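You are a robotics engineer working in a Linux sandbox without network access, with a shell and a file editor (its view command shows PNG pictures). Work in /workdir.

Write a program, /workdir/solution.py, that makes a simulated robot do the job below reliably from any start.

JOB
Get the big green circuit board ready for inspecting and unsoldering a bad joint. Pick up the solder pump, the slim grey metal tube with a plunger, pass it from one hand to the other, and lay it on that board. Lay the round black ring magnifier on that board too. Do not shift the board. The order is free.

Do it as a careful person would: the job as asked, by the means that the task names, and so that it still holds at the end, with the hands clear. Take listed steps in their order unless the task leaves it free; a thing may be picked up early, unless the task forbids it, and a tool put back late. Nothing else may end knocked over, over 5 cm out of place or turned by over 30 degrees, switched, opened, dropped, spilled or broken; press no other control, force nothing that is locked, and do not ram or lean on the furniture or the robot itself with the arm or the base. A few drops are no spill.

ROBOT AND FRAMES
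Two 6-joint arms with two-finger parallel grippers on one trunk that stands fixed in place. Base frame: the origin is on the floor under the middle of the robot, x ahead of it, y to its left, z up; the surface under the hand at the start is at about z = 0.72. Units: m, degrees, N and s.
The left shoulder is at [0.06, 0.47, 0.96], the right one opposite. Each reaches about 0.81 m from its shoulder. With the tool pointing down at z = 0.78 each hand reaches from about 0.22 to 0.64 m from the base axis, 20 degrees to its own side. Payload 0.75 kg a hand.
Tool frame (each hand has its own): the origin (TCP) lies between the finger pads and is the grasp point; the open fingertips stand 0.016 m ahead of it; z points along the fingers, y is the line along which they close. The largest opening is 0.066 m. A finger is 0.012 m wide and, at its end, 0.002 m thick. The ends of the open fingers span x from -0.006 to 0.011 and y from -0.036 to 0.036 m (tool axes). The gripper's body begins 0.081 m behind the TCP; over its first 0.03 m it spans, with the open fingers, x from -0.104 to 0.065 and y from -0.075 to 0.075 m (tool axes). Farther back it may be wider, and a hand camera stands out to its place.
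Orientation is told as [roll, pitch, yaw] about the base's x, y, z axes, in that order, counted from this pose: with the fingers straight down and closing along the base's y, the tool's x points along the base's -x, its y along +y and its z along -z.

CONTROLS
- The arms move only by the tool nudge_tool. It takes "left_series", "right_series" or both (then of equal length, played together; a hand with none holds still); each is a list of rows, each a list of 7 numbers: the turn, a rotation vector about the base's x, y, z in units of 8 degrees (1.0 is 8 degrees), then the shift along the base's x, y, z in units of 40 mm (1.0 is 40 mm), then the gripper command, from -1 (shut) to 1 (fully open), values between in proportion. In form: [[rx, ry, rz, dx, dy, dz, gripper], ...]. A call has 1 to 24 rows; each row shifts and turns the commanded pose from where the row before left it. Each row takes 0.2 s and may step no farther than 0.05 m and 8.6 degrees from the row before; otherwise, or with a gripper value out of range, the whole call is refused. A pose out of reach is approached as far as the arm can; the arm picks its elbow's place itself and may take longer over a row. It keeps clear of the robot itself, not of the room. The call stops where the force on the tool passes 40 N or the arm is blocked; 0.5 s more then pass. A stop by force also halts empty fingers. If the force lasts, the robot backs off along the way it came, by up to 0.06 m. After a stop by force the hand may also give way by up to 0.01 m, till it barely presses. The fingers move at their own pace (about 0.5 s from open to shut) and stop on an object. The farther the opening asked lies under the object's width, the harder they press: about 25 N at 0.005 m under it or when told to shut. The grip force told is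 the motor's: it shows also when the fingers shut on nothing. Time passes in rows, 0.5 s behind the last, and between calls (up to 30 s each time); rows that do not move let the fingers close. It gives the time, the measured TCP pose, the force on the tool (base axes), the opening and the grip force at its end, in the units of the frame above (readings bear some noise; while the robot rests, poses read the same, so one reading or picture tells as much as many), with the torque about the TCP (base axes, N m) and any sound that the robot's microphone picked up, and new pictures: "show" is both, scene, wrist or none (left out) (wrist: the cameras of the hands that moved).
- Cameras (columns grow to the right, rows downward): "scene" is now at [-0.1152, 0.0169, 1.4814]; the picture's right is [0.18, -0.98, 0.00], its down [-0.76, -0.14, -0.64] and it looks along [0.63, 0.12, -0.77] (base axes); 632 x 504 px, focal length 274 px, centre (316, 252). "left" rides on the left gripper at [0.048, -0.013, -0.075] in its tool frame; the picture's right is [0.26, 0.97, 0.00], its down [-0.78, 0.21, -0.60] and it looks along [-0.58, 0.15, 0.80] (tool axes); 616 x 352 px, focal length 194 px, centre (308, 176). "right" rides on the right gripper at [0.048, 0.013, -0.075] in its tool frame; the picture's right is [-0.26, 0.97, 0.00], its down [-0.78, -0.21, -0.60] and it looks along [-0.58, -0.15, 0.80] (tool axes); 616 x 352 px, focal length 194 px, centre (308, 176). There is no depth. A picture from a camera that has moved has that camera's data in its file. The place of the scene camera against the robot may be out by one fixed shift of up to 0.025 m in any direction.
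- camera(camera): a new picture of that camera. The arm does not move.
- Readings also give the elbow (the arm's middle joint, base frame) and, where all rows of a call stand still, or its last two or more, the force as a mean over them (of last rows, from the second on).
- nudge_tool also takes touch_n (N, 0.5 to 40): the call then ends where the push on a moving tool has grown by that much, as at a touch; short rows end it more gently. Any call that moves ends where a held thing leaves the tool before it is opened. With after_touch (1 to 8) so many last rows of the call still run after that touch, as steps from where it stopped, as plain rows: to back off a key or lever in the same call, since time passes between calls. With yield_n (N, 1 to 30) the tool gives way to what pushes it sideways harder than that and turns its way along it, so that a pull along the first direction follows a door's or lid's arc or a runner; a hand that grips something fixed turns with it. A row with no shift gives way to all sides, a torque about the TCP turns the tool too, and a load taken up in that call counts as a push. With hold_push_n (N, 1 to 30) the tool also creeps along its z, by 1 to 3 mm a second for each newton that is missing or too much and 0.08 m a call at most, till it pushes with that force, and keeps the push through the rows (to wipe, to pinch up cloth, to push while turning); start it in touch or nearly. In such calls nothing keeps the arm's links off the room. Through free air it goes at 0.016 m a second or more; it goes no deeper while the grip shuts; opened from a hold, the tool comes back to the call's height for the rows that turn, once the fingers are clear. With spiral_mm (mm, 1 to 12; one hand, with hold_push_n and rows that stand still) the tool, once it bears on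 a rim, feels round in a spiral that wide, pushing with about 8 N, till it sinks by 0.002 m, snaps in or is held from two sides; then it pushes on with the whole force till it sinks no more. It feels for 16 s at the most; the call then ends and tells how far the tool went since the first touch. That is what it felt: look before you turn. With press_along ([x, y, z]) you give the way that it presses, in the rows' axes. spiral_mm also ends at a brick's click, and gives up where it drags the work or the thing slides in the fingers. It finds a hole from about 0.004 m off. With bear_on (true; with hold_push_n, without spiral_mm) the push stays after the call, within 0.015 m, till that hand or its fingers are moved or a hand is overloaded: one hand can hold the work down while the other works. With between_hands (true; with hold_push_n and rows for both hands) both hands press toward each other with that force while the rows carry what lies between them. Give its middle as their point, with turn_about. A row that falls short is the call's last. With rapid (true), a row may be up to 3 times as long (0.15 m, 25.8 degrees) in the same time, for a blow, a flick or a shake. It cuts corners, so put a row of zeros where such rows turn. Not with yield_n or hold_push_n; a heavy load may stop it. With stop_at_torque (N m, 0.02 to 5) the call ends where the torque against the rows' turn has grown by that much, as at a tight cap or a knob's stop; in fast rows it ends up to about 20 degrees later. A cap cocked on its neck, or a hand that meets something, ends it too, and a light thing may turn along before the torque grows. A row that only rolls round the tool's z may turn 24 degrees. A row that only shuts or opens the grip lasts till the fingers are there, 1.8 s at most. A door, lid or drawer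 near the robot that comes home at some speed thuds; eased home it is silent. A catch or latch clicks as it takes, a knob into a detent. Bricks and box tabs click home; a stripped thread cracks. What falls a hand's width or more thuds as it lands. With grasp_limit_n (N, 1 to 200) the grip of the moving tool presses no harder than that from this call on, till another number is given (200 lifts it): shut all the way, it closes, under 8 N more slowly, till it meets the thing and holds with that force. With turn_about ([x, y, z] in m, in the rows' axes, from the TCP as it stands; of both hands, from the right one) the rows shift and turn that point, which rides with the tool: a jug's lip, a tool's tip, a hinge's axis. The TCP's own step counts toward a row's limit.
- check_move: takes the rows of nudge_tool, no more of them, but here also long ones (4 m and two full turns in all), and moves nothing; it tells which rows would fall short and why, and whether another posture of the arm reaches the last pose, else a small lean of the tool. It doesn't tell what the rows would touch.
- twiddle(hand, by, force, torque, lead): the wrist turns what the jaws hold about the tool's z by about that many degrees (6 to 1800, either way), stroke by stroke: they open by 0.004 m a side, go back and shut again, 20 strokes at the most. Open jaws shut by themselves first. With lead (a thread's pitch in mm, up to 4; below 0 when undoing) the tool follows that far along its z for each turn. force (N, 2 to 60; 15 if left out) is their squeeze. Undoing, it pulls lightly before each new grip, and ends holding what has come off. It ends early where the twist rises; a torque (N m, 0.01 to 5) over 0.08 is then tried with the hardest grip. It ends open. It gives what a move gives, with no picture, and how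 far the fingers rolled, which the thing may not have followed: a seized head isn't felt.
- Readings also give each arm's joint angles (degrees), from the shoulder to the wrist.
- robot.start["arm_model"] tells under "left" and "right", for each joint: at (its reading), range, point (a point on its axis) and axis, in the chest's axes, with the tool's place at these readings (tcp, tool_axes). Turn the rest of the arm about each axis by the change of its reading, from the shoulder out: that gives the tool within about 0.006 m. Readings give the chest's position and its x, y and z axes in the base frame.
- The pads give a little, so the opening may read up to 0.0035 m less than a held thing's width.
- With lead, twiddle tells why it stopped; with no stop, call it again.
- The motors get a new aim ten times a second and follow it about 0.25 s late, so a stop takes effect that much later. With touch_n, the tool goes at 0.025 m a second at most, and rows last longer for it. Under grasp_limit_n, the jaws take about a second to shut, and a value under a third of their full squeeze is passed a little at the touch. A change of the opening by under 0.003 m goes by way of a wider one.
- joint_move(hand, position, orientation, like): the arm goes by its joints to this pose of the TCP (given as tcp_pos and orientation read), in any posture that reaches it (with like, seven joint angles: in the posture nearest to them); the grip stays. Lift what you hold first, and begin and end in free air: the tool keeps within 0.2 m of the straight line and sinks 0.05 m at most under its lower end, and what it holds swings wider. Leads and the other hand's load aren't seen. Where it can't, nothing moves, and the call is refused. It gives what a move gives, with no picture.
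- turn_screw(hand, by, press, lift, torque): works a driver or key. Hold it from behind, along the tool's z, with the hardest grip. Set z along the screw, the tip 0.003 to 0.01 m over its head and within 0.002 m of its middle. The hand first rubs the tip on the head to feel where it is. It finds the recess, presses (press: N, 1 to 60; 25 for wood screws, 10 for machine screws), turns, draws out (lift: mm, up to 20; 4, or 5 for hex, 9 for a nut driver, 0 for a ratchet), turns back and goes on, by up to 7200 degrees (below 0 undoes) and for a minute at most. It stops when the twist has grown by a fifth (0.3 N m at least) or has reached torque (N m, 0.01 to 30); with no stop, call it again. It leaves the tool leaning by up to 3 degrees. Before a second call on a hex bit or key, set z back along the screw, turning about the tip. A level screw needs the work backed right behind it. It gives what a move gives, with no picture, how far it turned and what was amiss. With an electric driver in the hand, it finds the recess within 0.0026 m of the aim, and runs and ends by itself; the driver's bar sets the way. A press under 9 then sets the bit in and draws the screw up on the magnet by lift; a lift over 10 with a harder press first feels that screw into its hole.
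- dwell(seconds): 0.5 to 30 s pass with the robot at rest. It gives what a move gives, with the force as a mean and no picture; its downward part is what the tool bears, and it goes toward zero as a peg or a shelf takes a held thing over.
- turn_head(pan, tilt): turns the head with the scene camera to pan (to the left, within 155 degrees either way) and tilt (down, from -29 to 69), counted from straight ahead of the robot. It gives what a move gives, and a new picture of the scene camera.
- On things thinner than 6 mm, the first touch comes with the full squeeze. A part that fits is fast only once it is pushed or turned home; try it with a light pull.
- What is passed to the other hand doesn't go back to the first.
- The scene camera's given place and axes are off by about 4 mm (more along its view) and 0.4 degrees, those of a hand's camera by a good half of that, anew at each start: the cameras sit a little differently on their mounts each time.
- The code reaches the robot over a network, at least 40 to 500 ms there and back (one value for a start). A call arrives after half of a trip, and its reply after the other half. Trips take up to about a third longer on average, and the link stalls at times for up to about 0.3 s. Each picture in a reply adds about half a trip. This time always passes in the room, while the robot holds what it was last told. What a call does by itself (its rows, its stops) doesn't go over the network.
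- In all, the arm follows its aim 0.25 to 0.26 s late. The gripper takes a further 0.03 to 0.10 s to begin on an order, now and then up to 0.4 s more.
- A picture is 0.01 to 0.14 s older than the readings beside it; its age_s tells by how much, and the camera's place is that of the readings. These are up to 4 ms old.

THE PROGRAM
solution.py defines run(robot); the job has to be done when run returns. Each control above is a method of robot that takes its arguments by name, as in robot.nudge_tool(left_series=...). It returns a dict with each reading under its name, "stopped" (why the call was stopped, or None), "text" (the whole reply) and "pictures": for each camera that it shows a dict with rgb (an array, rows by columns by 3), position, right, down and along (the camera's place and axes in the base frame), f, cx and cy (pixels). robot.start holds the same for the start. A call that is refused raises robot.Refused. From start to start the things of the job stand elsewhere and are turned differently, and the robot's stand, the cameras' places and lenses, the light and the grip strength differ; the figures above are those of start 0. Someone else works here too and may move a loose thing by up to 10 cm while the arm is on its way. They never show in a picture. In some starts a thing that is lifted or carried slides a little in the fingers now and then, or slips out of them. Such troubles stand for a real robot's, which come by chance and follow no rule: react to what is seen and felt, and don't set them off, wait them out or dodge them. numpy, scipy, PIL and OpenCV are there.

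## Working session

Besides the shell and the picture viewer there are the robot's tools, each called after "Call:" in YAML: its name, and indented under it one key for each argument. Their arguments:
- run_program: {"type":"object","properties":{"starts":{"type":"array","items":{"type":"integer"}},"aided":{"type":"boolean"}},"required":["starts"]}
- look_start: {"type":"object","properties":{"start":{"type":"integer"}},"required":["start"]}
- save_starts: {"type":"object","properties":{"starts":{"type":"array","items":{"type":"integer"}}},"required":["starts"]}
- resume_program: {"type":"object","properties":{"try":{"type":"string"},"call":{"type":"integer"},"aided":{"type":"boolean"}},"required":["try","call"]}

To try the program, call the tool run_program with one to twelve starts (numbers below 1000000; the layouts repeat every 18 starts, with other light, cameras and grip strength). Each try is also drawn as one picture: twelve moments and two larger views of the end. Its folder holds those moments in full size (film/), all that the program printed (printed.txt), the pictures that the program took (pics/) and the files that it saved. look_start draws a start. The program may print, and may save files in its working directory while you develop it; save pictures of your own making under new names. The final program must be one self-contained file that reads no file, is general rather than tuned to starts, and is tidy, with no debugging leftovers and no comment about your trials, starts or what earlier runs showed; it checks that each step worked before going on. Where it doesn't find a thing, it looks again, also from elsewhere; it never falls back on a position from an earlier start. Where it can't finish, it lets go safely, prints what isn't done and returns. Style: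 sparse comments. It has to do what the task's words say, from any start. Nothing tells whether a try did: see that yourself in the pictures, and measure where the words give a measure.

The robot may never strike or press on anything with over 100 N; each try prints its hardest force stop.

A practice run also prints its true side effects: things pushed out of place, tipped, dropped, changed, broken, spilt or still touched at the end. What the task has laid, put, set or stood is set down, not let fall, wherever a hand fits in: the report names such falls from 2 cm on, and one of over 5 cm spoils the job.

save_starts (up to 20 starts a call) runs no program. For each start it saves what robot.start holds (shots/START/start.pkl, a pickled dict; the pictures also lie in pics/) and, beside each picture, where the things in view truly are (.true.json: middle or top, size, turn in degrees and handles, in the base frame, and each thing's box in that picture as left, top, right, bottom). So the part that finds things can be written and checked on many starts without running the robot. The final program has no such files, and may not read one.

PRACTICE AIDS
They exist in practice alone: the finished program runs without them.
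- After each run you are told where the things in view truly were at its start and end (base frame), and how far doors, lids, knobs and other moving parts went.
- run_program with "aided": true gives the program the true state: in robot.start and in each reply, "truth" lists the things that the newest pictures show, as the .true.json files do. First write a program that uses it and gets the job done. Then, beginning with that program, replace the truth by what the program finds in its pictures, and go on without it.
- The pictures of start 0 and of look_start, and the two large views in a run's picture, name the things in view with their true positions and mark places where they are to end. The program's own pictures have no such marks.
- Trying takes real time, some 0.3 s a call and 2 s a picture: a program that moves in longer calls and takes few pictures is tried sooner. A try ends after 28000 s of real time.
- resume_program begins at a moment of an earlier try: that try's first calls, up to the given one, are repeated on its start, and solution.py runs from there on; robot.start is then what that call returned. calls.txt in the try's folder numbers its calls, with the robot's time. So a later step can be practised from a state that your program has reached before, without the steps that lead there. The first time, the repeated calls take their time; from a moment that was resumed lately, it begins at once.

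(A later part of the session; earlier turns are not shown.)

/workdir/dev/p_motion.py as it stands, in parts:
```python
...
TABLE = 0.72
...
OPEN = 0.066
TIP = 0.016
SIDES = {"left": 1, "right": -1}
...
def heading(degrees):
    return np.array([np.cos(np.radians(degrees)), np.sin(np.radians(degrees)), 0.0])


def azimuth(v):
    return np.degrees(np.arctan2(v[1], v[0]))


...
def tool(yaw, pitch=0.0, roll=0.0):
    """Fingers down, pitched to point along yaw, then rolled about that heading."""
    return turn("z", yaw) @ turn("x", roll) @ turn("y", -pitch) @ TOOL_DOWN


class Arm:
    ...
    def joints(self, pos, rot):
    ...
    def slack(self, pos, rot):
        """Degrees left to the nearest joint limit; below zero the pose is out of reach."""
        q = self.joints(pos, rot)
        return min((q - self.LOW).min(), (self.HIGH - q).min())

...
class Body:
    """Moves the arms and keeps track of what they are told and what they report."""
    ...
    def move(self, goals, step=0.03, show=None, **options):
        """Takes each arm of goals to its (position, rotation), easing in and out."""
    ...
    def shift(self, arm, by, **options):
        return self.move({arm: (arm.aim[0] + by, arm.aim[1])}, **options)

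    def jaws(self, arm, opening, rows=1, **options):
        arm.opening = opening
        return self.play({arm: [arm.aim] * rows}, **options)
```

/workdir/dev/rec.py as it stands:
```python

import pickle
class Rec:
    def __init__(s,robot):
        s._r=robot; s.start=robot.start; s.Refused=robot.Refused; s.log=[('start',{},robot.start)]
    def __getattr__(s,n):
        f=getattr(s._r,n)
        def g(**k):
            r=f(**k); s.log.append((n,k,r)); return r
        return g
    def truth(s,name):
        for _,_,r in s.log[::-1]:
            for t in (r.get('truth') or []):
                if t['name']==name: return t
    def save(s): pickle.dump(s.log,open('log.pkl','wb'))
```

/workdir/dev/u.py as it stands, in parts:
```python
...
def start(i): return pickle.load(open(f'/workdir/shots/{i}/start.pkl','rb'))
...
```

```bash
cd /workdir
cat > dev/p_hand.py <<'E'


def lattice(low, high, gap=0.008):
    axes = [np.linspace(a, b, max(2, int((b - a) / gap) + 2)) for a, b in zip(low, high)]
    return np.stack(np.meshgrid(*axes, indexing="ij"), -1).reshape(-1, len(axes))


def finger(opening, side):
    """Points on one finger, in the tool frame."""
    points = []
    for back in np.arange(0, 0.097, 0.006):
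        half = 0.006 + 0.37 * min(back, 0.066) if back < 0.08 else 0.021
        thick = min(0.002 + 0.42 * back, 0.029)
        section = lattice([0.001 - half, 0.08 * back], [0.001 + half, thick])
        points.append(np.c_[section[:, 0], side * (section[:, 1] + opening / 2), np.full(len(section), TIP - back)])
    return np.vstack(points)


HOUSING = np.vstack([lattice(low, high, 0.012) for low, high in (
    ([-0.024, -0.075, -0.11], [0.024, 0.075, -0.081]),
    ([0.02, -0.026, -0.088], [0.065, 0.026, -0.066]),
    ([-0.104, -0.024, -0.135], [-0.03, 0.024, -0.095]),
    ([-0.03, -0.03, -0.22], [0.03, 0.03, -0.11]))])


def hand_points(opening):
    return np.vstack([finger(opening, 1), finger(opening, -1), HOUSING])
E
cat dev/p_motion.py dev/p_hand.py > dev/t.py; cat >> dev/t.py <<'E'
from scipy.spatial import cKDTree
import pickle
st=pickle.load(open('/workdir/shots/0/start.pkl','rb'))
L,R=Arm('left',st),Arm('right',st)
for gp in (0,-15):
  print('giver pitch',gp)
  for D in (0.035,0.04,0.05,0.06):
    row=[]
    for rho in (40,60,80,100,120,150,180):
        Rg=tool(0,gp,rho/2); Rr=tool(0,28,-rho/2)
        g=(hand_points(0.02)-[0,0,0.008])@Rg.T+[D,0,0]
        r=(hand_points(0.045)-[0,0,0.004])@Rr.T
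        row.append(cKDTree(g).query(r)[0].min()*1000)
    print(D,np.round(row))
for x in (0.36,0.42,0.48):
  for yaw in (-40,-20,0,20):
    for rg,rr in ((55,55),(40,70),(70,40)):
        c=np.array([x,0.0,0.90])
        print(x,yaw,rg,rr,round(R.slack(c+0.05*heading(yaw),tool(yaw,0,rg))),round(L.slack(c,tool(yaw,28,-rr))),R.joints(c+0.05*heading(yaw),tool(yaw,0,rg)).round(),L.joints(c,tool(yaw,28,-rr)).round()) if x==0.42 else 0
E
python3 dev/t.py
```

```text
giver pitch 0
0.035 [ 1.  2.  3.  7.  7.  7. 12.]
0.04 [ 1.  2.  7. 11. 11. 12. 16.]
0.05 [ 1.  1. 17. 20. 21. 22. 25.]
0.06 [ 2.  2. 22. 30. 30. 31. 35.]
giver pitch -15
0.035 [ 4. 10. 14. 15. 14. 14. 15.]
0.04 [ 2. 12. 18. 20. 19. 19. 20.]
0.05 [10. 14. 28. 29. 29. 29. 30.]
0.06 [18. 20. 38. 39. 39. 39. 40.]
0.42 -40 55 55 -8 26 [ 47.  28. 100. 137.   4. -49.] [-38.  38.  85. -75.  50.  36.]
0.42 -40 40 70 10 22 [47. 29. 89.  5. 22. 83.] [-36.  42.  85. -90.  60.  43.]
0.42 -40 70 40 -23 30 [ 47.  30. 107. 173.  28. -85.] [-42.  34.  83. -56.  42.  24.]
0.42 -20 55 55 12 17 [40. 33. 91. 79. 24. -5.] [-43.  31.  97. -95.  29.  43.]
0.42 -20 40 70 22 29 [42. 34. 80. 32. 34. 40.] [ -41.   35.  100. -116.   43.   58.]
0.42 -20 70 40 23 10 [ 39.  35.  98. 121.  35. -48.] [-47.  29.  92. -53.  22.   7.]
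0.42 0 55 55 23 -2 [37. 41. 75. 65. 46. -4.] [ -51.   28.  103. -152.   12.   84.]
0.42 0 40 70 21 -9 [40. 43. 64. 39. 52. 21.] [ -49.   31.  108. -159.   33.   85.]
0.42 0 70 40 21 -2 [ 35.  43.  81.  91.  51. -28.] [-53.  28.  95.  12.  10. -75.]
0.42 20 55 55 9 2 [36. 55. 49. 57. 69. -3.] [-59.  29. 101. 111.  20. 164.]
0.42 20 40 70 8 1 [39. 56. 39. 39. 74. 12.] [-58.  32. 107. 149.  34. 121.]
0.42 20 70 40 7 14 [ 33.  57.  54.  75.  71. -16.] [ -59.   30.   91.   55.   26. -134.]
```

```bash
cd /workdir; cat dev/p_motion.py dev/p_hand.py dev/rec.py > solution.py; cat >> solution.py <<'E'
def run(robot):
    np.set_printoptions(precision=4,suppress=True,linewidth=200)
    robot=Rec(robot); B=Body(robot); L=B.arms['left']; R=B.arms['right']
    def tr(n):
        t=robot.truth(n); return t['centre'],t['yaw'],t['tilt']
    def say(tag): print(len(robot.log)-1,tag,'L',L.pos,L.width,'R',R.pos,R.width,tr('solder pump'),tr('ring magnifier'),tr('green circuit board'))
    def touch(A,limit):
        hist=[]
        while A.pos[2]>limit:
            B.shift(A,[0,0,-0.002]); hist.append((A.pos[2],A.force[2]))
            if len(hist)>2 and hist[-3][0]-hist[-1][0]<0.0012: break
        print(' '.join(f'{z*1000:.1f}/{f}' for z,f in hist[-8:]))
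    park={A:(np.array([0.34,0.40*SIDES[A.side],1.02]),tool(-15*SIDES[A.side])) for A in (L,R)}
    try:
        robot.turn_head(pan=0,tilt=48)
        B.move(park,show='both'); say('park')
        c=np.array(tr('green circuit board')[0]); U=heading(-16); V=heading(74)
        # pump
        def goal():
            p,yaw,_=tr('solder pump'); h=heading(yaw+180); s=0.028
            Rg=tool(yaw+180); g=np.array(p)+s*h
            if R.slack(g,Rg)<3: Rg=tool(yaw); s=-0.02; g=np.array(p)+s*h
            return g,Rg,s
        for h in (0.13,0.07,0.04,0.035):
            g,Rg,s=goal(); B.move({R:(g+[0,0,h],Rg)},show='both'); say('hover')
        R.opening=0.045; B.move({R:(g+[0,0,0.006],Rg)}); touch(R,0.737); B.jaws(R,0.045,show='wrist')
        B.jaws(R,0.0,rows=2,show='wrist'); say('grip')
        B.shift(R,[0,0,0.05],show='wrist'); say('lift')
        B.shift(R,[0,0,0.11])
        H=c-0.075*U+0.01*V; H[2]=0.90; yaw=-25; D=0.048 if s>0 else 0.04
        Rg=tool(yaw,0,42); Rr=tool(yaw,28,-68)
        pg=H+D*heading(yaw)-0.0065*Rg[:,2]; pr=H-0.005*Rr[:,2]
        print('slack',R.slack(pg,Rg),L.slack(pr,Rr),L.slack(pr-0.07*Rr[:,2],Rr))
        B.move({R:(pg,Rg),L:(pr-0.12*Rr[:,2],Rr)},show='both'); say('meet')
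        B.move({L:(pr-0.05*Rr[:,2],Rr)},show='both'); say('near')
        L.opening=0.05
        B.move({L:(pr,Rr)},step=0.012,show='both'); say('at'); print(pg-R.pos,pr-L.pos)
        B.jaws(L,0.0,rows=2,show='both'); say('both')
        B.jaws(R,0.05,rows=2,show='both'); say('released')
        B.shift(R,-0.08*Rg[:,2],show='both'); say('away')
        R.opening=OPEN
        p=c-0.045*U+0.04*V; p[2]=0.803+0.0095; Rp=tool(-60,28); p=p-0.005*Rp[:,2]
        print('slack',L.slack(p,Rp))
        B.move({R:park[R],L:(p+[0,0,0.06],Rp)},show='both'); say('above')
        B.move({L:(p+[0,0,0.02],Rp)},show='wrist'); say('low')
        while L.pos[2]>p[2]+0.008: B.shift(L,[0,0,-max(0.0015,0.7*(L.pos[2]-p[2]-0.007))])
        B.jaws(L,0.0,show='wrist'); say('down')
        B.jaws(L,0.035,rows=2,show='wrist'); say('open')
        robot.dwell(seconds=2); B.jaws(L,0.035,show='wrist'); say('wait')
        L.opening=OPEN; B.shift(L,[0,0,0.07],show='wrist'); say('up')
        B.shift(L,[-0.05,0.1,0.05])
        for h in (0.14,0.07,0.04,0.035):
            g=np.array(tr('ring magnifier')[0]); Rg=tool(azimuth(g-L.shoulder)-15,25); g[2]=0.738
            B.move({L:(g+[0,0,h],Rg)},show='both'); say('hover')
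        B.move({L:(g+[0,0,0.006],Rg)}); touch(L,0.739); B.jaws(L,OPEN,show='wrist')
        B.jaws(L,0.0,rows=2,show='wrist'); say('grip'); held=L.pos[2]-TABLE
        B.shift(L,[0,0,0.05],show='wrist'); say('lift')
        B.shift(L,[0,0,0.09])
        p=c-0.125*U-0.005*V; p[2]=0.803+held; Rp=tool(-60,25)
        B.move({L:(p+[0,0,0.05],Rp)},show='both'); say('above')
        B.move({L:(p+[0,0,0.02],Rp)},show='wrist'); say('low')
        while L.pos[2]>p[2]+0.005: B.shift(L,[0,0,-max(0.0015,0.7*(L.pos[2]-p[2]-0.004))])
        B.jaws(L,0.0,show='wrist'); say('down')
        B.jaws(L,OPEN,rows=2,show='wrist'); say('open')
        B.shift(L,[0,0,0.07],show='wrist'); say('up')
        B.move(park,show='both'); say('end')
    finally:
        robot.save()
E
```

```text
(no output)
```

Call:
run_program:
  starts: [5,11,17]
  aided: true

```text
start 5: the program ran to its end; ended at 121 s after 79 calls; force stops 0; side effects: none; picture: runs/006_start5/film.png
truly, at the start (base frame, m): solder pump middle [0.423, -0.365, 0.73], turned 32.0 degrees; green circuit board middle [0.503, -0.067, 0.785], turned -106.0 degrees; ring magnifier middle [0.399, 0.165, 0.728], turned 69.0 degrees; solder pump button middle [0.39, -0.386, 0.742], slid to -0.0 (shut 0.0, open 0.003); solder pump plunger middle [0.354, -0.409, 0.73], slid to -0.0 (shut 0.0, open 0.032); blue film capacitor middle [0.49, 0.031, 0.752], turned -49.0 degrees; open parts tub middle [0.52, 0.0, 0.755], turned -90.0 degrees; black point-three microfarad capacitor middle [0.521, 0.031, 0.732], turned -87.0 degrees; brown four microfarad capacitor middle [0.57, 0.036, 0.755], turned -17.0 degrees; black wire offcut middle [0.623, -0.214, 0.726]; brown five microfarad capacitor middle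 [0.567, 0.027, 0.734], turned -9.0 degrees; hand coil of solder middle [0.679, -0.231, 0.728], turned -78.0 degrees; rusty flat file middle [0.715, -0.394, 0.726], turned 164.0 degrees; red screwdriver middle [0.813, -0.368, 0.736], turned -6.0 degrees; long-nose pliers handle middle [0.69, 0.021, 0.732], turned to -0.0 degrees (shut 0.0, open 32.0); terminal strip middle [0.777, -0.381, 0.73], turned -85.0 degrees
truly, at the end (base frame, m): solder pump middle [0.464, -0.022, 0.812], turned 120.0 degrees; green circuit board middle [0.467, -0.059, 0.784], turned -107.0 degrees; ring magnifier middle [0.374, 0.155, 0.728], turned 71.0 degrees; forty-seven ohm resistor middle [0.65, 0.543, 0.725], turned -82.0 degrees; black wire offcut middle [0.623, -0.214, 0.726]
truly, parts that move: solder pump button slides from 0 (shut) to 3 (open) mm: -0 at the start, -0 to -0 on the way, -0 at the end; solder pump plunger slides from 0 (shut) to 32 (open) mm: -0 at the start, -0 to -0 on the way, -0 at the end; long-nose pliers handle turns from 0 (shut) to 32 (open) degrees: -0 at the start, -0 to -0 on the way, -0 at the end; wire strippers handle turns from 0 (shut) to 32 (open) degrees: -0 at the start, -0 to -0 on the way, -0 at the end
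  -0.3996  1.0203] 0.0659 ([0.507, -0.043, 0.807], 124.0, 42) ([0.399, 0.165, 0.728], 69.0, 0) ([0.511, -0.083, 0.784], -104.0, 6)
56 up L [ 0.4712 -0.0102  0.8287] 0.0658 R [ 0.341  -0.3996  1.0204] 0.0659 ([0.479, -0.036, 0.81], 124.0, 46) ([0.399, 0.165, 0.728], 69.0, 0) ([0.483, -0.074, 0.784], -104.0, 1)
58 hover L [0.3966 0.1652 0.8731] 0.066 R [ 0.3409 -0.3997  1.0205] 0.0659 ([0.464, -0.022, 0.812], 120.0, 49) ([0.399, 0.165, 0.728], 69.0, 0) ([0.467, -0.059, 0.784], -107.0, 2)
59 hover L [0.3975 0.1651 0.8207] 0.066 R [ 0.3409 -0.3997  1.0206] 0.0659 ([0.464, -0.022, 0.812], 120.0, 49) ([0.399, 0.165, 0.728], 69.0, 0) ([0.467, -0.059, 0.784], -107.0, 2)
60 hover L [0.399  0.1641 0.7902] 0.066 R [ 0.3409 -0.3997  1.0207] 0.0659 ([0.464, -0.022, 0.812], 120.0, 49) ([0.399, 0.165, 0.728], 69.0, 0) ([0.467, -0.059, 0.784], -107.0, 2)
61 hover L [0.3989 0.1644 0.7848] 0.066 R [ 0.3409 -0.3997  1.0207] 0.0659 ([0.464, -0.022, 0.812], 120.0, 49) ([0.399, 0.165, 0.728], 69.0, 0) ([0.467, -0.059, 0.784], -107.0, 2)
759.4/13.6 759.0/13.6 759.1/18.3
67 grip L [0.4046 0.1637 0.7585] 0.0 R [ 0.3407 -0.3998  1.0213] 0.0659 ([0.464, -0.022, 0.812], 120.0, 49) ([0.38, 0.149, 0.728], 70.0, 1) ([0.467, -0.059, 0.784], -107.0, 2)
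68 lift L [0.3958 0.1693 0.7832] 0.0 R [ 0.3407 -0.3998  1.0213] 0.0659 ([0.464, -0.022, 0.812], 120.0, 49) ([0.374, 0.155, 0.728], 71.0, 0) ([0.467, -0.059, 0.784], -107.0, 2)
70 above L [ 0.3813 -0.0321  0.8944] 0.0 R [ 0.3406 -0.3998  1.0215] 0.0659 ([0.464, -0.022, 0.812], 120.0, 49) ([0.374, 0.155, 0.728], 71.0, 0) ([0.467, -0.059, 0.784], -107.0, 2)
71 low L [ 0.3826 -0.0355  0.87  ] 0.0 R [ 0.3406 -0.3998  1.0216] 0.0659 ([0.464, -0.022, 0.812], 120.0, 49) ([0.374, 0.155, 0.728], 71.0, 0) ([0.467, -0.059, 0.784], -107.0, 2)
75 down L [ 0.3824 -0.0357  0.8453] 0.0 R [ 0.3408 -0.3999  1.0214] 0.0659 ([0.464, -0.022, 0.812], 120.0, 49) ([0.374, 0.155, 0.728], 71.0, 0) ([0.467, -0.059, 0.784], -107.0, 2)
76 open L [ 0.3817 -0.0355  0.8444] 0.0659 R [ 0.3408 -0.3999  1.0214] 0.0659 ([0.464, -0.022, 0.812], 120.0, 49) ([0.374, 0.155, 0.728], 71.0, 0) ([0.467, -0.059, 0.784], -107.0, 2)
77 up L [ 0.3784 -0.031   0.8853] 0.0659 R [ 0.3408 -0.3999  1.0215] 0.0659 ([0.464, -0.022, 0.812], 120.0, 49) ([0.374, 0.155, 0.728], 71.0, 0) ([0.467, -0.059, 0.784], -107.0, 2)
79 end L [0.3409 0.3988 1.0231] 0.0659 R [ 0.3408 -0.3999  1.0216] 0.0659 ([0.464, -0.022, 0.812], 120.0, 49) ([0.374, 0.155, 0.728], 71.0, 0) ([0.467, -0.059, 0.784], -107.0, 2)

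start 11: the program ran to its end; ended at 93 s after 59 calls; force stops 0; side effects: none; picture: runs/006_start11/film.png
truly, at the start (base frame, m): solder pump middle [0.43, -0.333, 0.73], turned 98.0 degrees; green circuit board middle [0.503, -0.067, 0.785], turned -106.0 degrees; ring magnifier middle [0.483, 0.4, 0.728], turned -2.0 degrees; blue film capacitor middle [0.49, 0.031, 0.752], turned -49.0 degrees; black eight microfarad capacitor middle [0.479, 0.025, 0.733], turned -89.0 degrees; open parts tub middle [0.52, 0.0, 0.755], turned -90.0 degrees; brown four microfarad capacitor middle [0.57, 0.036, 0.755], turned -17.0 degrees; brown five microfarad capacitor middle [0.567, 0.027, 0.734], turned -9.0 degrees; black wire offcut middle [0.623, -0.214, 0.726]; solder pump plunger middle [0.441, -0.414, 0.73], slid to -0.0 (shut 0.0, open 0.032); hand coil of solder middle [0.679, -0.231, 0.728], turned -78.0 degrees; long-nose pliers handle middle [0.69, 0.021, 0.732], turned to -0.0 degrees (shut 0.0, open 32.0); long-nose pliers middle [0.704, 0.033, 0.732], turned 92.0 degrees; red test lead middle [0.763, 0.132, 0.74]; black test lead middle [0.766, 0.149, 0.737]; black test probe middle [0.776, 0.209, 0.731], turned -10.0 degrees
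truly, at the end (base frame, m): solder pump middle [0.493, -0.037, 0.812], turned 112.0 degrees; green circuit board middle [0.508, -0.061, 0.785], turned -109.0 degrees; ring magnifier middle [0.383, -0.031, 0.81], turned -36.0 degrees; forty-seven ohm resistor middle [0.65, 0.543, 0.725], turned -82.0 degrees
truly, parts that move: solder pump plunger slides from 0 (shut) to 32 (open) mm: -0 at the start, -0 to -0 on the way, -0 at the end; long-nose pliers handle turns from 0 (shut) to 32 (open) degrees: -0 at the start, -0 to -0 on the way, -0 at the end; solder pump button slides from 0 (shut) to 3 (open) mm: -0 at the start, -0 to -0 on the way, -0 at the end; wire strippers handle turns from 0 (shut) to 32 (open) degrees: -0 at the start, -0 to -0 on the way, -0 at the end
, 0.811], 113.0, 91) ([0.483, 0.4, 0.728], -2.0, 0) ([0.504, -0.066, 0.784], -107.0, 2)
31 up L [ 0.4642 -0.0092  0.8601] 0.0656 R [ 0.341  -0.3975  1.0219] 0.066 ([0.493, -0.037, 0.812], 112.0, 91) ([0.483, 0.4, 0.728], -2.0, 0) ([0.508, -0.061, 0.785], -109.0, 3)
33 hover L [0.4818 0.398  0.8817] 0.0656 R [ 0.3408 -0.3977  1.0223] 0.066 ([0.493, -0.037, 0.812], 112.0, 91) ([0.483, 0.4, 0.728], -2.0, 0) ([0.508, -0.061, 0.785], -109.0, 3)
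34 hover L [0.4822 0.3995 0.8169] 0.0656 R [ 0.3407 -0.3978  1.0223] 0.066 ([0.493, -0.037, 0.812], 112.0, 91) ([0.483, 0.4, 0.728], -2.0, 0) ([0.508, -0.061, 0.785], -109.0, 3)
35 hover L [0.4824 0.3998 0.7869] 0.0656 R [ 0.3407 -0.3978  1.0224] 0.066 ([0.493, -0.037, 0.812], 112.0, 91) ([0.483, 0.4, 0.728], -2.0, 0) ([0.508, -0.061, 0.785], -109.0, 3)
36 hover L [0.4816 0.4001 0.7812] 0.0656 R [ 0.3405 -0.3977  1.0224] 0.066 ([0.493, -0.037, 0.812], 112.0, 91) ([0.483, 0.4, 0.728], -2.0, 0) ([0.508, -0.061, 0.785], -109.0, 3)
749.8/5.6 747.3/7.1 745.4/7.2 742.4/7.2 741.2/11.1 741.1/14.1 741.1/15.0
46 grip L [0.4825 0.4015 0.7405] 0.0533 R [ 0.3403 -0.3978  1.0229] 0.066 ([0.493, -0.037, 0.812], 112.0, 91) ([0.483, 0.397, 0.728], -2.0, 0) ([0.508, -0.061, 0.785], -109.0, 3)
47 lift L [0.4786 0.4018 0.7733] 0.0533 R [ 0.3402 -0.3979  1.0229] 0.066 ([0.493, -0.037, 0.812], 112.0, 91) ([0.478, 0.399, 0.76], -2.0, 2) ([0.508, -0.061, 0.785], -109.0, 3)
50 above L [ 0.3829 -0.0326  0.8752] 0.0533 R [ 0.3402 -0.3981  1.0235] 0.066 ([0.493, -0.037, 0.812], 112.0, 91) ([0.383, -0.028, 0.862], -36.0, 2) ([0.508, -0.061, 0.785], -109.0, 3)
51 low L [ 0.3839 -0.0352  0.8499] 0.0533 R [ 0.3402 -0.3981  1.0236] 0.066 ([0.493, -0.037, 0.812], 112.0, 91) ([0.384, -0.031, 0.836], -37.0, 2) ([0.508, -0.061, 0.785], -109.0, 3)
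55 down L [ 0.3828 -0.0344  0.8258] 0.0533 R [ 0.3402 -0.3981  1.0237] 0.066 ([0.493, -0.037, 0.812], 112.0, 91) ([0.383, -0.031, 0.813], -36.0, 2) ([0.508, -0.061, 0.785], -109.0, 3)
56 open L [ 0.383  -0.0347  0.8258] 0.066 R [ 0.3399 -0.3981  1.0236] 0.066 ([0.493, -0.037, 0.812], 112.0, 91) ([0.383, -0.031, 0.81], -36.0, 3) ([0.508, -0.061, 0.785], -109.0, 3)
57 up L [ 0.3795 -0.0304  0.8682] 0.066 R [ 0.3399 -0.3981  1.0236] 0.066 ([0.493, -0.037, 0.812], 112.0, 91) ([0.383, -0.031, 0.81], -36.0, 3) ([0.508, -0.061, 0.785], -109.0, 3)
59 end L [0.3432 0.3986 1.0204] 0.066 R [ 0.3399 -0.3982  1.0239] 0.066 ([0.493, -0.037, 0.812], 112.0, 91) ([0.383, -0.031, 0.81], -36.0, 3) ([0.508, -0.061, 0.785], -109.0, 3)

start 17: the program ran to its end; ended at 101 s after 57 calls; force stops 0; side effects: none; picture: runs/006_start17/film.png
truly, at the start (base frame, m): solder pump middle [0.46, -0.376, 0.73], turned -31.0 degrees; green circuit board middle [0.503, -0.067, 0.785], turned -106.0 degrees; ring magnifier middle [0.429, 0.334, 0.728], turned -44.0 degrees; solder pump plunger middle [0.39, -0.335, 0.73], slid to -0.0 (shut 0.0, open 0.032); blue film capacitor middle [0.49, 0.031, 0.752], turned -49.0 degrees; black eight microfarad capacitor middle [0.479, 0.025, 0.733], turned -89.0 degrees; open parts tub middle [0.52, 0.0, 0.755], turned -90.0 degrees; black point-three microfarad capacitor middle [0.521, 0.031, 0.732], turned -87.0 degrees; brown four microfarad capacitor middle [0.57, 0.036, 0.755], turned -17.0 degrees; brown five microfarad capacitor middle [0.567, 0.027, 0.734], turned -9.0 degrees; black wire offcut middle [0.623, -0.214, 0.726]; hand coil of solder middle [0.679, -0.231, 0.728], turned -78.0 degrees
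truly, at the end (base frame, m): solder pump middle [0.48, -0.034, 0.812], turned 118.0 degrees; green circuit board middle [0.503, -0.067, 0.785], turned -106.0 degrees; ring magnifier middle [0.38, -0.036, 0.81], turned -71.0 degrees; forty-seven ohm resistor middle [0.65, 0.543, 0.725], turned -82.0 degrees
truly, parts that move: solder pump plunger slides from 0 (shut) to 32 (open) mm: -0 at the start, -0 to -0 on the way, -0 at the end; wire strippers handle turns from 0 (shut) to 32 (open) degrees: -0 at the start, -0 to -0 on the way, -0 at the end; solder pump button slides from 0 (shut) to 3 (open) mm: -0 at the start, -0 to -0 on the way, -0 at the end; long-nose pliers handle turns from 0 (shut) to 32 (open) degrees: -0 at the start, -0 to -0 on the way, -0 at the end
, 118.0, 91) ([0.429, 0.334, 0.728], -44.0, 0) ([0.503, -0.067, 0.785], -106.0, 3)
32 up L [ 0.465  -0.009   0.8606] 0.0658 R [ 0.3404 -0.3974  1.0227] 0.0661 ([0.48, -0.034, 0.812], 118.0, 91) ([0.429, 0.334, 0.728], -44.0, 0) ([0.503, -0.067, 0.785], -106.0, 3)
34 hover L [0.4263 0.3348 0.8729] 0.0658 R [ 0.3401 -0.3976  1.023 ] 0.0661 ([0.48, -0.034, 0.812], 118.0, 91) ([0.429, 0.334, 0.728], -44.0, 0) ([0.503, -0.067, 0.785], -106.0, 3)
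35 hover L [0.4292 0.3346 0.818 ] 0.0658 R [ 0.3401 -0.3978  1.0233] 0.0661 ([0.48, -0.034, 0.812], 118.0, 91) ([0.429, 0.334, 0.728], -44.0, 0) ([0.503, -0.067, 0.785], -106.0, 3)
36 hover L [0.4292 0.3344 0.7864] 0.0658 R [ 0.3401 -0.3978  1.0234] 0.0661 ([0.48, -0.034, 0.812], 118.0, 91) ([0.429, 0.334, 0.728], -44.0, 0) ([0.503, -0.067, 0.785], -106.0, 3)
37 hover L [0.4288 0.3344 0.7814] 0.0658 R [ 0.34   -0.3979  1.0234] 0.0661 ([0.48, -0.034, 0.812], 118.0, 91) ([0.429, 0.334, 0.728], -44.0, 0) ([0.503, -0.067, 0.785], -106.0, 3)
747.8/7.2 745.9/7.7 744.1/7.0 742.3/7.5 739.7/7.2 739.0/10.1
46 grip L [0.4278 0.3363 0.7391] 0.0583 R [ 0.3399 -0.398   1.0239] 0.0661 ([0.48, -0.034, 0.812], 118.0, 91) ([0.429, 0.334, 0.728], -44.0, 0) ([0.503, -0.067, 0.785], -106.0, 3)
47 lift L [0.4269 0.338  0.7742] 0.0583 R [ 0.3399 -0.398   1.024 ] 0.0661 ([0.48, -0.034, 0.812], 118.0, 91) ([0.429, 0.335, 0.764], -44.0, 1) ([0.503, -0.067, 0.785], -106.0, 3)
49 above L [ 0.3805 -0.03    0.8704] 0.0578 R [ 0.3398 -0.3981  1.0243] 0.0661 ([0.48, -0.034, 0.812], 118.0, 91) ([0.378, -0.031, 0.859], -72.0, 2) ([0.503, -0.067, 0.785], -106.0, 3)
50 low L [ 0.3827 -0.0348  0.8462] 0.0578 R [ 0.3397 -0.3982  1.0244] 0.0661 ([0.48, -0.034, 0.812], 118.0, 91) ([0.381, -0.036, 0.835], -71.0, 2) ([0.503, -0.067, 0.785], -106.0, 3)
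53 down L [ 0.3823 -0.0344  0.8268] 0.0578 R [ 0.3397 -0.3982  1.0245] 0.0661 ([0.48, -0.034, 0.812], 118.0, 91) ([0.38, -0.036, 0.816], -72.0, 2) ([0.503, -0.067, 0.785], -106.0, 3)
54 open L [ 0.3824 -0.0346  0.8266] 0.0662 R [ 0.3397 -0.3982  1.0246] 0.0661 ([0.48, -0.034, 0.812], 118.0, 91) ([0.38, -0.036, 0.81], -71.0, 3) ([0.503, -0.067, 0.785], -106.0, 3)
55 up L [ 0.3795 -0.0299  0.8644] 0.0662 R [ 0.3397 -0.3982  1.0246] 0.0661 ([0.48, -0.034, 0.812], 118.0, 91) ([0.38, -0.036, 0.81], -71.0, 3) ([0.503, -0.067, 0.785], -106.0, 3)
57 end L [0.3394 0.4012 1.0163] 0.0662 R [ 0.3397 -0.3986  1.0249] 0.0661 ([0.48, -0.034, 0.812], 118.0, 91) ([0.38, -0.036, 0.81], -71.0, 3) ([0.503, -0.067, 0.785], -106.0, 3)
```

```bash
cd /workdir; for s in 5 11 17; do echo == $s; grep -v 'hover L \[0.[34]... *0.[134]' runs/006_start$s/printed.txt | sed -e 's/(\[0.[34][0-9]*, 0.[134][0-9]*, 0.728\], [-0-9.]*, 0)//' -e 's/  */ /g' | head -22 | tail -18| cut -c1-175; done; cd runs/006_start5/pics; ls | grep -v json | tr '\n' ' '
```

```text
== 5
slack 16.359324012097414 23.968755286242413 33.34857694746001
17 meet L [0.421 0.0845 0.9459] 0.066 R [ 0.4735 -0.0649 0.9012] 0.0179 ([0.448, -0.047, 0.893], 156.0, 40) ([0.503, -0.067, 0.785], -106.0, 3)
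18 near L [0.4255 0.0202 0.922 ] 0.066 R [ 0.4737 -0.0645 0.9015] 0.0179 ([0.448, -0.046, 0.893], 156.0, 40) ([0.503, -0.067, 0.785], -106.0, 3)
19 at L [ 0.4318 -0.0285 0.904 ] 0.0499 R [ 0.4741 -0.0638 0.9019] 0.0179 ([0.449, -0.046, 0.893], 156.0, 40) ([0.503, -0.067, 0.785], -106.0, 3)
[0.0012 0.0029 0.0029] [ 0.0015 -0.0035 -0.0023]
20 both L [ 0.4319 -0.0286 0.9024] 0.018 R [ 0.4746 -0.0636 0.9022] 0.0179 ([0.449, -0.047, 0.895], 159.0, 40) ([0.503, -0.067, 0.785], -106.0, 3)
21 released L [ 0.4322 -0.0288 0.9026] 0.018 R [ 0.4744 -0.0634 0.9022] 0.0497 ([0.449, -0.047, 0.895], 159.0, 40) ([0.503, -0.067, 0.785], -106.0, 3)
22 away L [ 0.4322 -0.0289 0.9026] 0.018 R [ 0.4538 -0.1064 0.9498] 0.0497 ([0.449, -0.047, 0.895], 159.0, 40) ([0.503, -0.067, 0.785], -106.0, 3)
slack 14.79107325506832
23 above L [ 0.4692 -0.0112 0.8688] 0.018 R [ 0.343 -0.3977 1.019 ] 0.0659 ([0.487, -0.033, 0.862], 125.0, 108) ([0.503, -0.067, 0.785], -106.0, 3)
24 low L [ 0.47 -0.0118 0.8441] 0.018 R [ 0.3427 -0.398 1.019 ] 0.0659 ([0.487, -0.034, 0.838], 125.0, 108) ([0.503, -0.067, 0.785], -106.0, 3)
52 down L [ 0.4803 -0.0248 0.8248] 0.0179 R [ 0.3412 -0.3994 1.0201] 0.0659 ([0.496, -0.048, 0.822], 123.0, 108) ([0.513, -0.081, 0.784], -104.0, 6)
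53 open L [ 0.4857 -0.0221 0.8254] 0.0344 R [ 0.3412 -0.3994 1.0202] 0.0659 ([0.507, -0.042, 0.807], 124.0, 42) ([0.511, -0.082, 0.784], -104.0, 6)
55 wait L [ 0.4859 -0.0226 0.8254] 0.0344 R [ 0.341 -0.3996 1.0203] 0.0659 ([0.507, -0.043, 0.807], 124.0, 42) ([0.511, -0.083, 0.784], -104.0, 6)
56 up L [ 0.4712 -0.0102 0.8287] 0.0658 R [ 0.341 -0.3996 1.0204] 0.0659 ([0.479, -0.036, 0.81], 124.0, 46) ([0.483, -0.074, 0.784], -104.0, 1)
759.4/13.6 759.0/13.6 759.1/18.3
67 grip L [0.4046 0.1637 0.7585] 0.0 R [ 0.3407 -0.3998 1.0213] 0.0659 ([0.464, -0.022, 0.812], 120.0, 49) ([0.38, 0.149, 0.728], 70.0, 1) ([0.467, -0.059, 0.784], -107.0, 2)
68 lift L [0.3958 0.1693 0.7832] 0.0 R [ 0.3407 -0.3998 1.0213] 0.0659 ([0.464, -0.022, 0.812], 120.0, 49) ([0.467, -0.059, 0.784], -107.0, 2)
== 11
slack 16.359324012097414 23.968755286242413 33.34857694746001
15 meet L [0.4212 0.0837 0.9443] 0.0659 R [ 0.4728 -0.0639 0.9045] 0.0182 ([0.458, -0.052, 0.909], 147.0, 44) ([0.503, -0.067, 0.785], -106.0, 3)
16 near L [0.427 0.018 0.9227] 0.0659 R [ 0.473 -0.0635 0.9047] 0.0182 ([0.459, -0.052, 0.909], 147.0, 44) ([0.503, -0.067, 0.785], -106.0, 3)
17 at L [ 0.4326 -0.0282 0.9032] 0.05 R [ 0.4733 -0.0632 0.9051] 0.0182 ([0.459, -0.051, 0.91], 147.0, 44) ([0.503, -0.067, 0.785], -106.0, 3)
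[ 0.002 0.0023 -0.0003] [ 0.0007 -0.0038 -0.0015]
18 both L [ 0.4332 -0.029 0.9031] 0.017 R [ 0.4738 -0.0633 0.9038] 0.0182 ([0.46, -0.05, 0.906], 144.0, 43) ([0.503, -0.067, 0.785], -106.0, 3)
19 released L [ 0.433 -0.0294 0.9028] 0.017 R [ 0.4736 -0.0629 0.904 ] 0.0501 ([0.46, -0.05, 0.906], 144.0, 43) ([0.503, -0.067, 0.785], -106.0, 3)
20 away L [ 0.433 -0.0297 0.9029] 0.0167 R [ 0.4535 -0.1054 0.9514] 0.0501 ([0.46, -0.051, 0.906], 144.0, 43) ([0.503, -0.067, 0.785], -106.0, 3)
slack 14.79107325506832
21 above L [ 0.4695 -0.0106 0.8677] 0.0167 R [ 0.3421 -0.3967 1.0212] 0.066 ([0.484, -0.041, 0.863], 114.0, 110) ([0.503, -0.067, 0.785], -106.0, 3)
22 low L [ 0.4709 -0.0123 0.8421] 0.0167 R [ 0.3419 -0.3968 1.0214] 0.066 ([0.485, -0.043, 0.838], 114.0, 111) ([0.503, -0.067, 0.785], -106.0, 3)
27 down L [ 0.4703 -0.0123 0.8236] 0.0166 R [ 0.3413 -0.3971 1.0213] 0.066 ([0.485, -0.043, 0.82], 114.0, 111) ([0.503, -0.067, 0.785], -106.0, 3)
28 open L [ 0.4694 -0.0131 0.8235] 0.0347 R [ 0.3412 -0.3972 1.0214] 0.066 ([0.489, -0.042, 0.811], 113.0, 91) ([0.504, -0.066, 0.784], -107.0, 2)
30 wait L [ 0.4693 -0.0129 0.8234] 0.0346 R [ 0.3409 -0.3974 1.0216] 0.066 ([0.489, -0.042, 0.811], 113.0, 91) ([0.504, -0.066, 0.784], -107.0, 2)
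31 up L [ 0.4642 -0.0092 0.8601] 0.0656 R [ 0.341 -0.3975 1.0219] 0.066 ([0.493, -0.037, 0.812], 112.0, 91) ([0.508, -0.061, 0.785], -109.0, 3)
749.8/5.6 747.3/7.1 745.4/7.2 742.4/7.2 741.2/11.1 741.1/14.1 741.1/15.0
46 grip L [0.4825 0.4015 0.7405] 0.0533 R [ 0.3403 -0.3978 1.0229] 0.066 ([0.493, -0.037, 0.812], 112.0, 91) ([0.508, -0.061, 0.785], -109.0, 3)
47 lift L [0.4786 0.4018 0.7733] 0.0533 R [ 0.3402 -0.3979 1.0229] 0.066 ([0.493, -0.037, 0.812], 112.0, 91) ([0.478, 0.399, 0.76], -2.0, 2) ([0.508, -0.061, 0.785], -109.0, 3
== 17
slack 16.371045087874975 23.98055204452467 33.360871001226265
17 meet L [0.4206 0.0836 0.9434] 0.0658 R [ 0.4725 -0.0647 0.9042] 0.0179 ([0.445, -0.049, 0.899], 156.0, 42) ([0.503, -0.067, 0.785], -106.0, 3)
18 near L [0.4267 0.0188 0.918 ] 0.0658 R [ 0.4728 -0.0643 0.9045] 0.0179 ([0.445, -0.048, 0.899], 156.0, 42) ([0.503, -0.067, 0.785], -106.0, 3)
19 at L [ 0.4303 -0.0278 0.9018] 0.0501 R [ 0.473 -0.0638 0.9046] 0.0179 ([0.446, -0.048, 0.899], 156.0, 42) ([0.503, -0.067, 0.785], -106.0, 3)
[0.0023 0.0029 0.0002] [ 0.003 -0.0042 -0.0001]
20 both L [ 0.4306 -0.0297 0.9027] 0.0201 R [ 0.4734 -0.0643 0.9033] 0.0179 ([0.446, -0.048, 0.898], 156.0, 42) ([0.503, -0.067, 0.785], -106.0, 3)
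21 released L [ 0.4299 -0.0295 0.9 ] 0.0201 R [ 0.4736 -0.0639 0.9035] 0.0498 ([0.445, -0.048, 0.895], 156.0, 41) ([0.503, -0.067, 0.785], -106.0, 3)
22 away L [ 0.4302 -0.0296 0.9002] 0.0201 R [ 0.4522 -0.1054 0.9515] 0.0498 ([0.445, -0.048, 0.895], 157.0, 40) ([0.503, -0.067, 0.785], -106.0, 3)
slack 14.800305534492686
23 above L [ 0.4682 -0.011 0.8671] 0.0201 R [ 0.3419 -0.3965 1.0225] 0.0661 ([0.478, -0.034, 0.858], 119.0, 107) ([0.503, -0.067, 0.785], -106.0, 3)
24 low L [ 0.4688 -0.011 0.8406] 0.0201 R [ 0.3416 -0.3967 1.0225] 0.0661 ([0.479, -0.034, 0.832], 119.0, 108) ([0.503, -0.067, 0.785], -106.0, 3)
28 down L [ 0.4693 -0.0117 0.8238] 0.0201 R [ 0.341 -0.3968 1.0224] 0.0661 ([0.479, -0.034, 0.815], 119.0, 108) ([0.503, -0.067, 0.785], -106.0, 3)
29 open L [ 0.4692 -0.0117 0.8236] 0.0347 R [ 0.3408 -0.3969 1.0224] 0.0661 ([0.48, -0.034, 0.812], 118.0, 91) ([0.503, -0.067, 0.785], -106.0, 3)
31 wait L [ 0.4691 -0.0115 0.8233] 0.0347 R [ 0.3405 -0.3973 1.0226] 0.0661 ([0.48, -0.034, 0.812], 118.0, 91) ([0.503, -0.067, 0.785], -106.0, 3)
32 up L [ 0.465 -0.009 0.8606] 0.0658 R [ 0.3404 -0.3974 1.0227] 0.0661 ([0.48, -0.034, 0.812], 118.0, 91) ([0.503, -0.067, 0.785], -106.0, 3)
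747.8/7.2 745.9/7.7 744.1/7.0 742.3/7.5 739.7/7.2 739.0/10.1
46 grip L [0.4278 0.3363 0.7391] 0.0583 R [ 0.3399 -0.398 1.0239] 0.0661 ([0.48, -0.034, 0.812], 118.0, 91) ([0.503, -0.067, 0.785], -106.0, 3)
47 lift L [0.4269 0.338 0.7742] 0.0583 R [ 0.3399 -0.398 1.024 ] 0.0661 ([0.48, -0.034, 0.812], 118.0, 91) ([0.429, 0.335, 0.764], -44.0, 1) ([0.503, -0.067, 0.785], -106.0, 3
000_left.png 000_right.png 000_scene.png 001_scene.png 002_left.png 002_right.png 002_scene.png 005_right.png 005_scene.png 006_right.png 006_scene.png 007_right.png 007_scene.png 008_right.png 008_scene.png 013_right.png 015_right.png 016_right.png 020_left.png 020_right.png 020_scene.png 021_left.png 021_scene.png 022_left.png 022_scene.png 023_left.png 023_scene.png 024_right.png 024_scene.png 025_right.png 025_scene.png 026_left.png 026_right.png 026_scene.png 027_left.png 059_left.png 061_left.png 063_left.png 065_left.png 067_left.png 067_scene.png 068_left.png 068_scene.png 069_left.png 069_scene.png 070_left.png 070_scene.png 075_left.png 076_left.png 078_left.png 080_left.png 080_scene.png 081_left.png 085_left.png 086_left.png 088_left.png 091_left.png 091_right.png 091_scene.png 
```

```bash
cd /workdir
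cd runs/006_start11; python3 - <<'E'
import pickle,numpy as np,cv2
from PIL import Image
log=pickle.load(open('log.pkl','rb'))
ims=[]
for k,c in ((10,'right'),(13,'right'),(15,'right'),(15,'left'),(16,'left'),(17,'left'),(20,'left'),(21,'left'),(27,'left'),(31,'left'),(47,'left'),(51,'left')):
    p=log[k][2]['pictures'].get(c)
    o=(255*(p['rgb']/255.)**0.7).astype('u1') if p else np.zeros((352,616,3),'u1'); cv2.putText(o,f'{k}{c}',(5,345),0,0.6,(255,255,0),1); ims.append(o)
Image.fromarray(np.vstack([np.hstack(ims[i:i+3]) for i in range(0,12,3)])).save('/workdir/dev/m.png')
E
```

```text
(no output)
```

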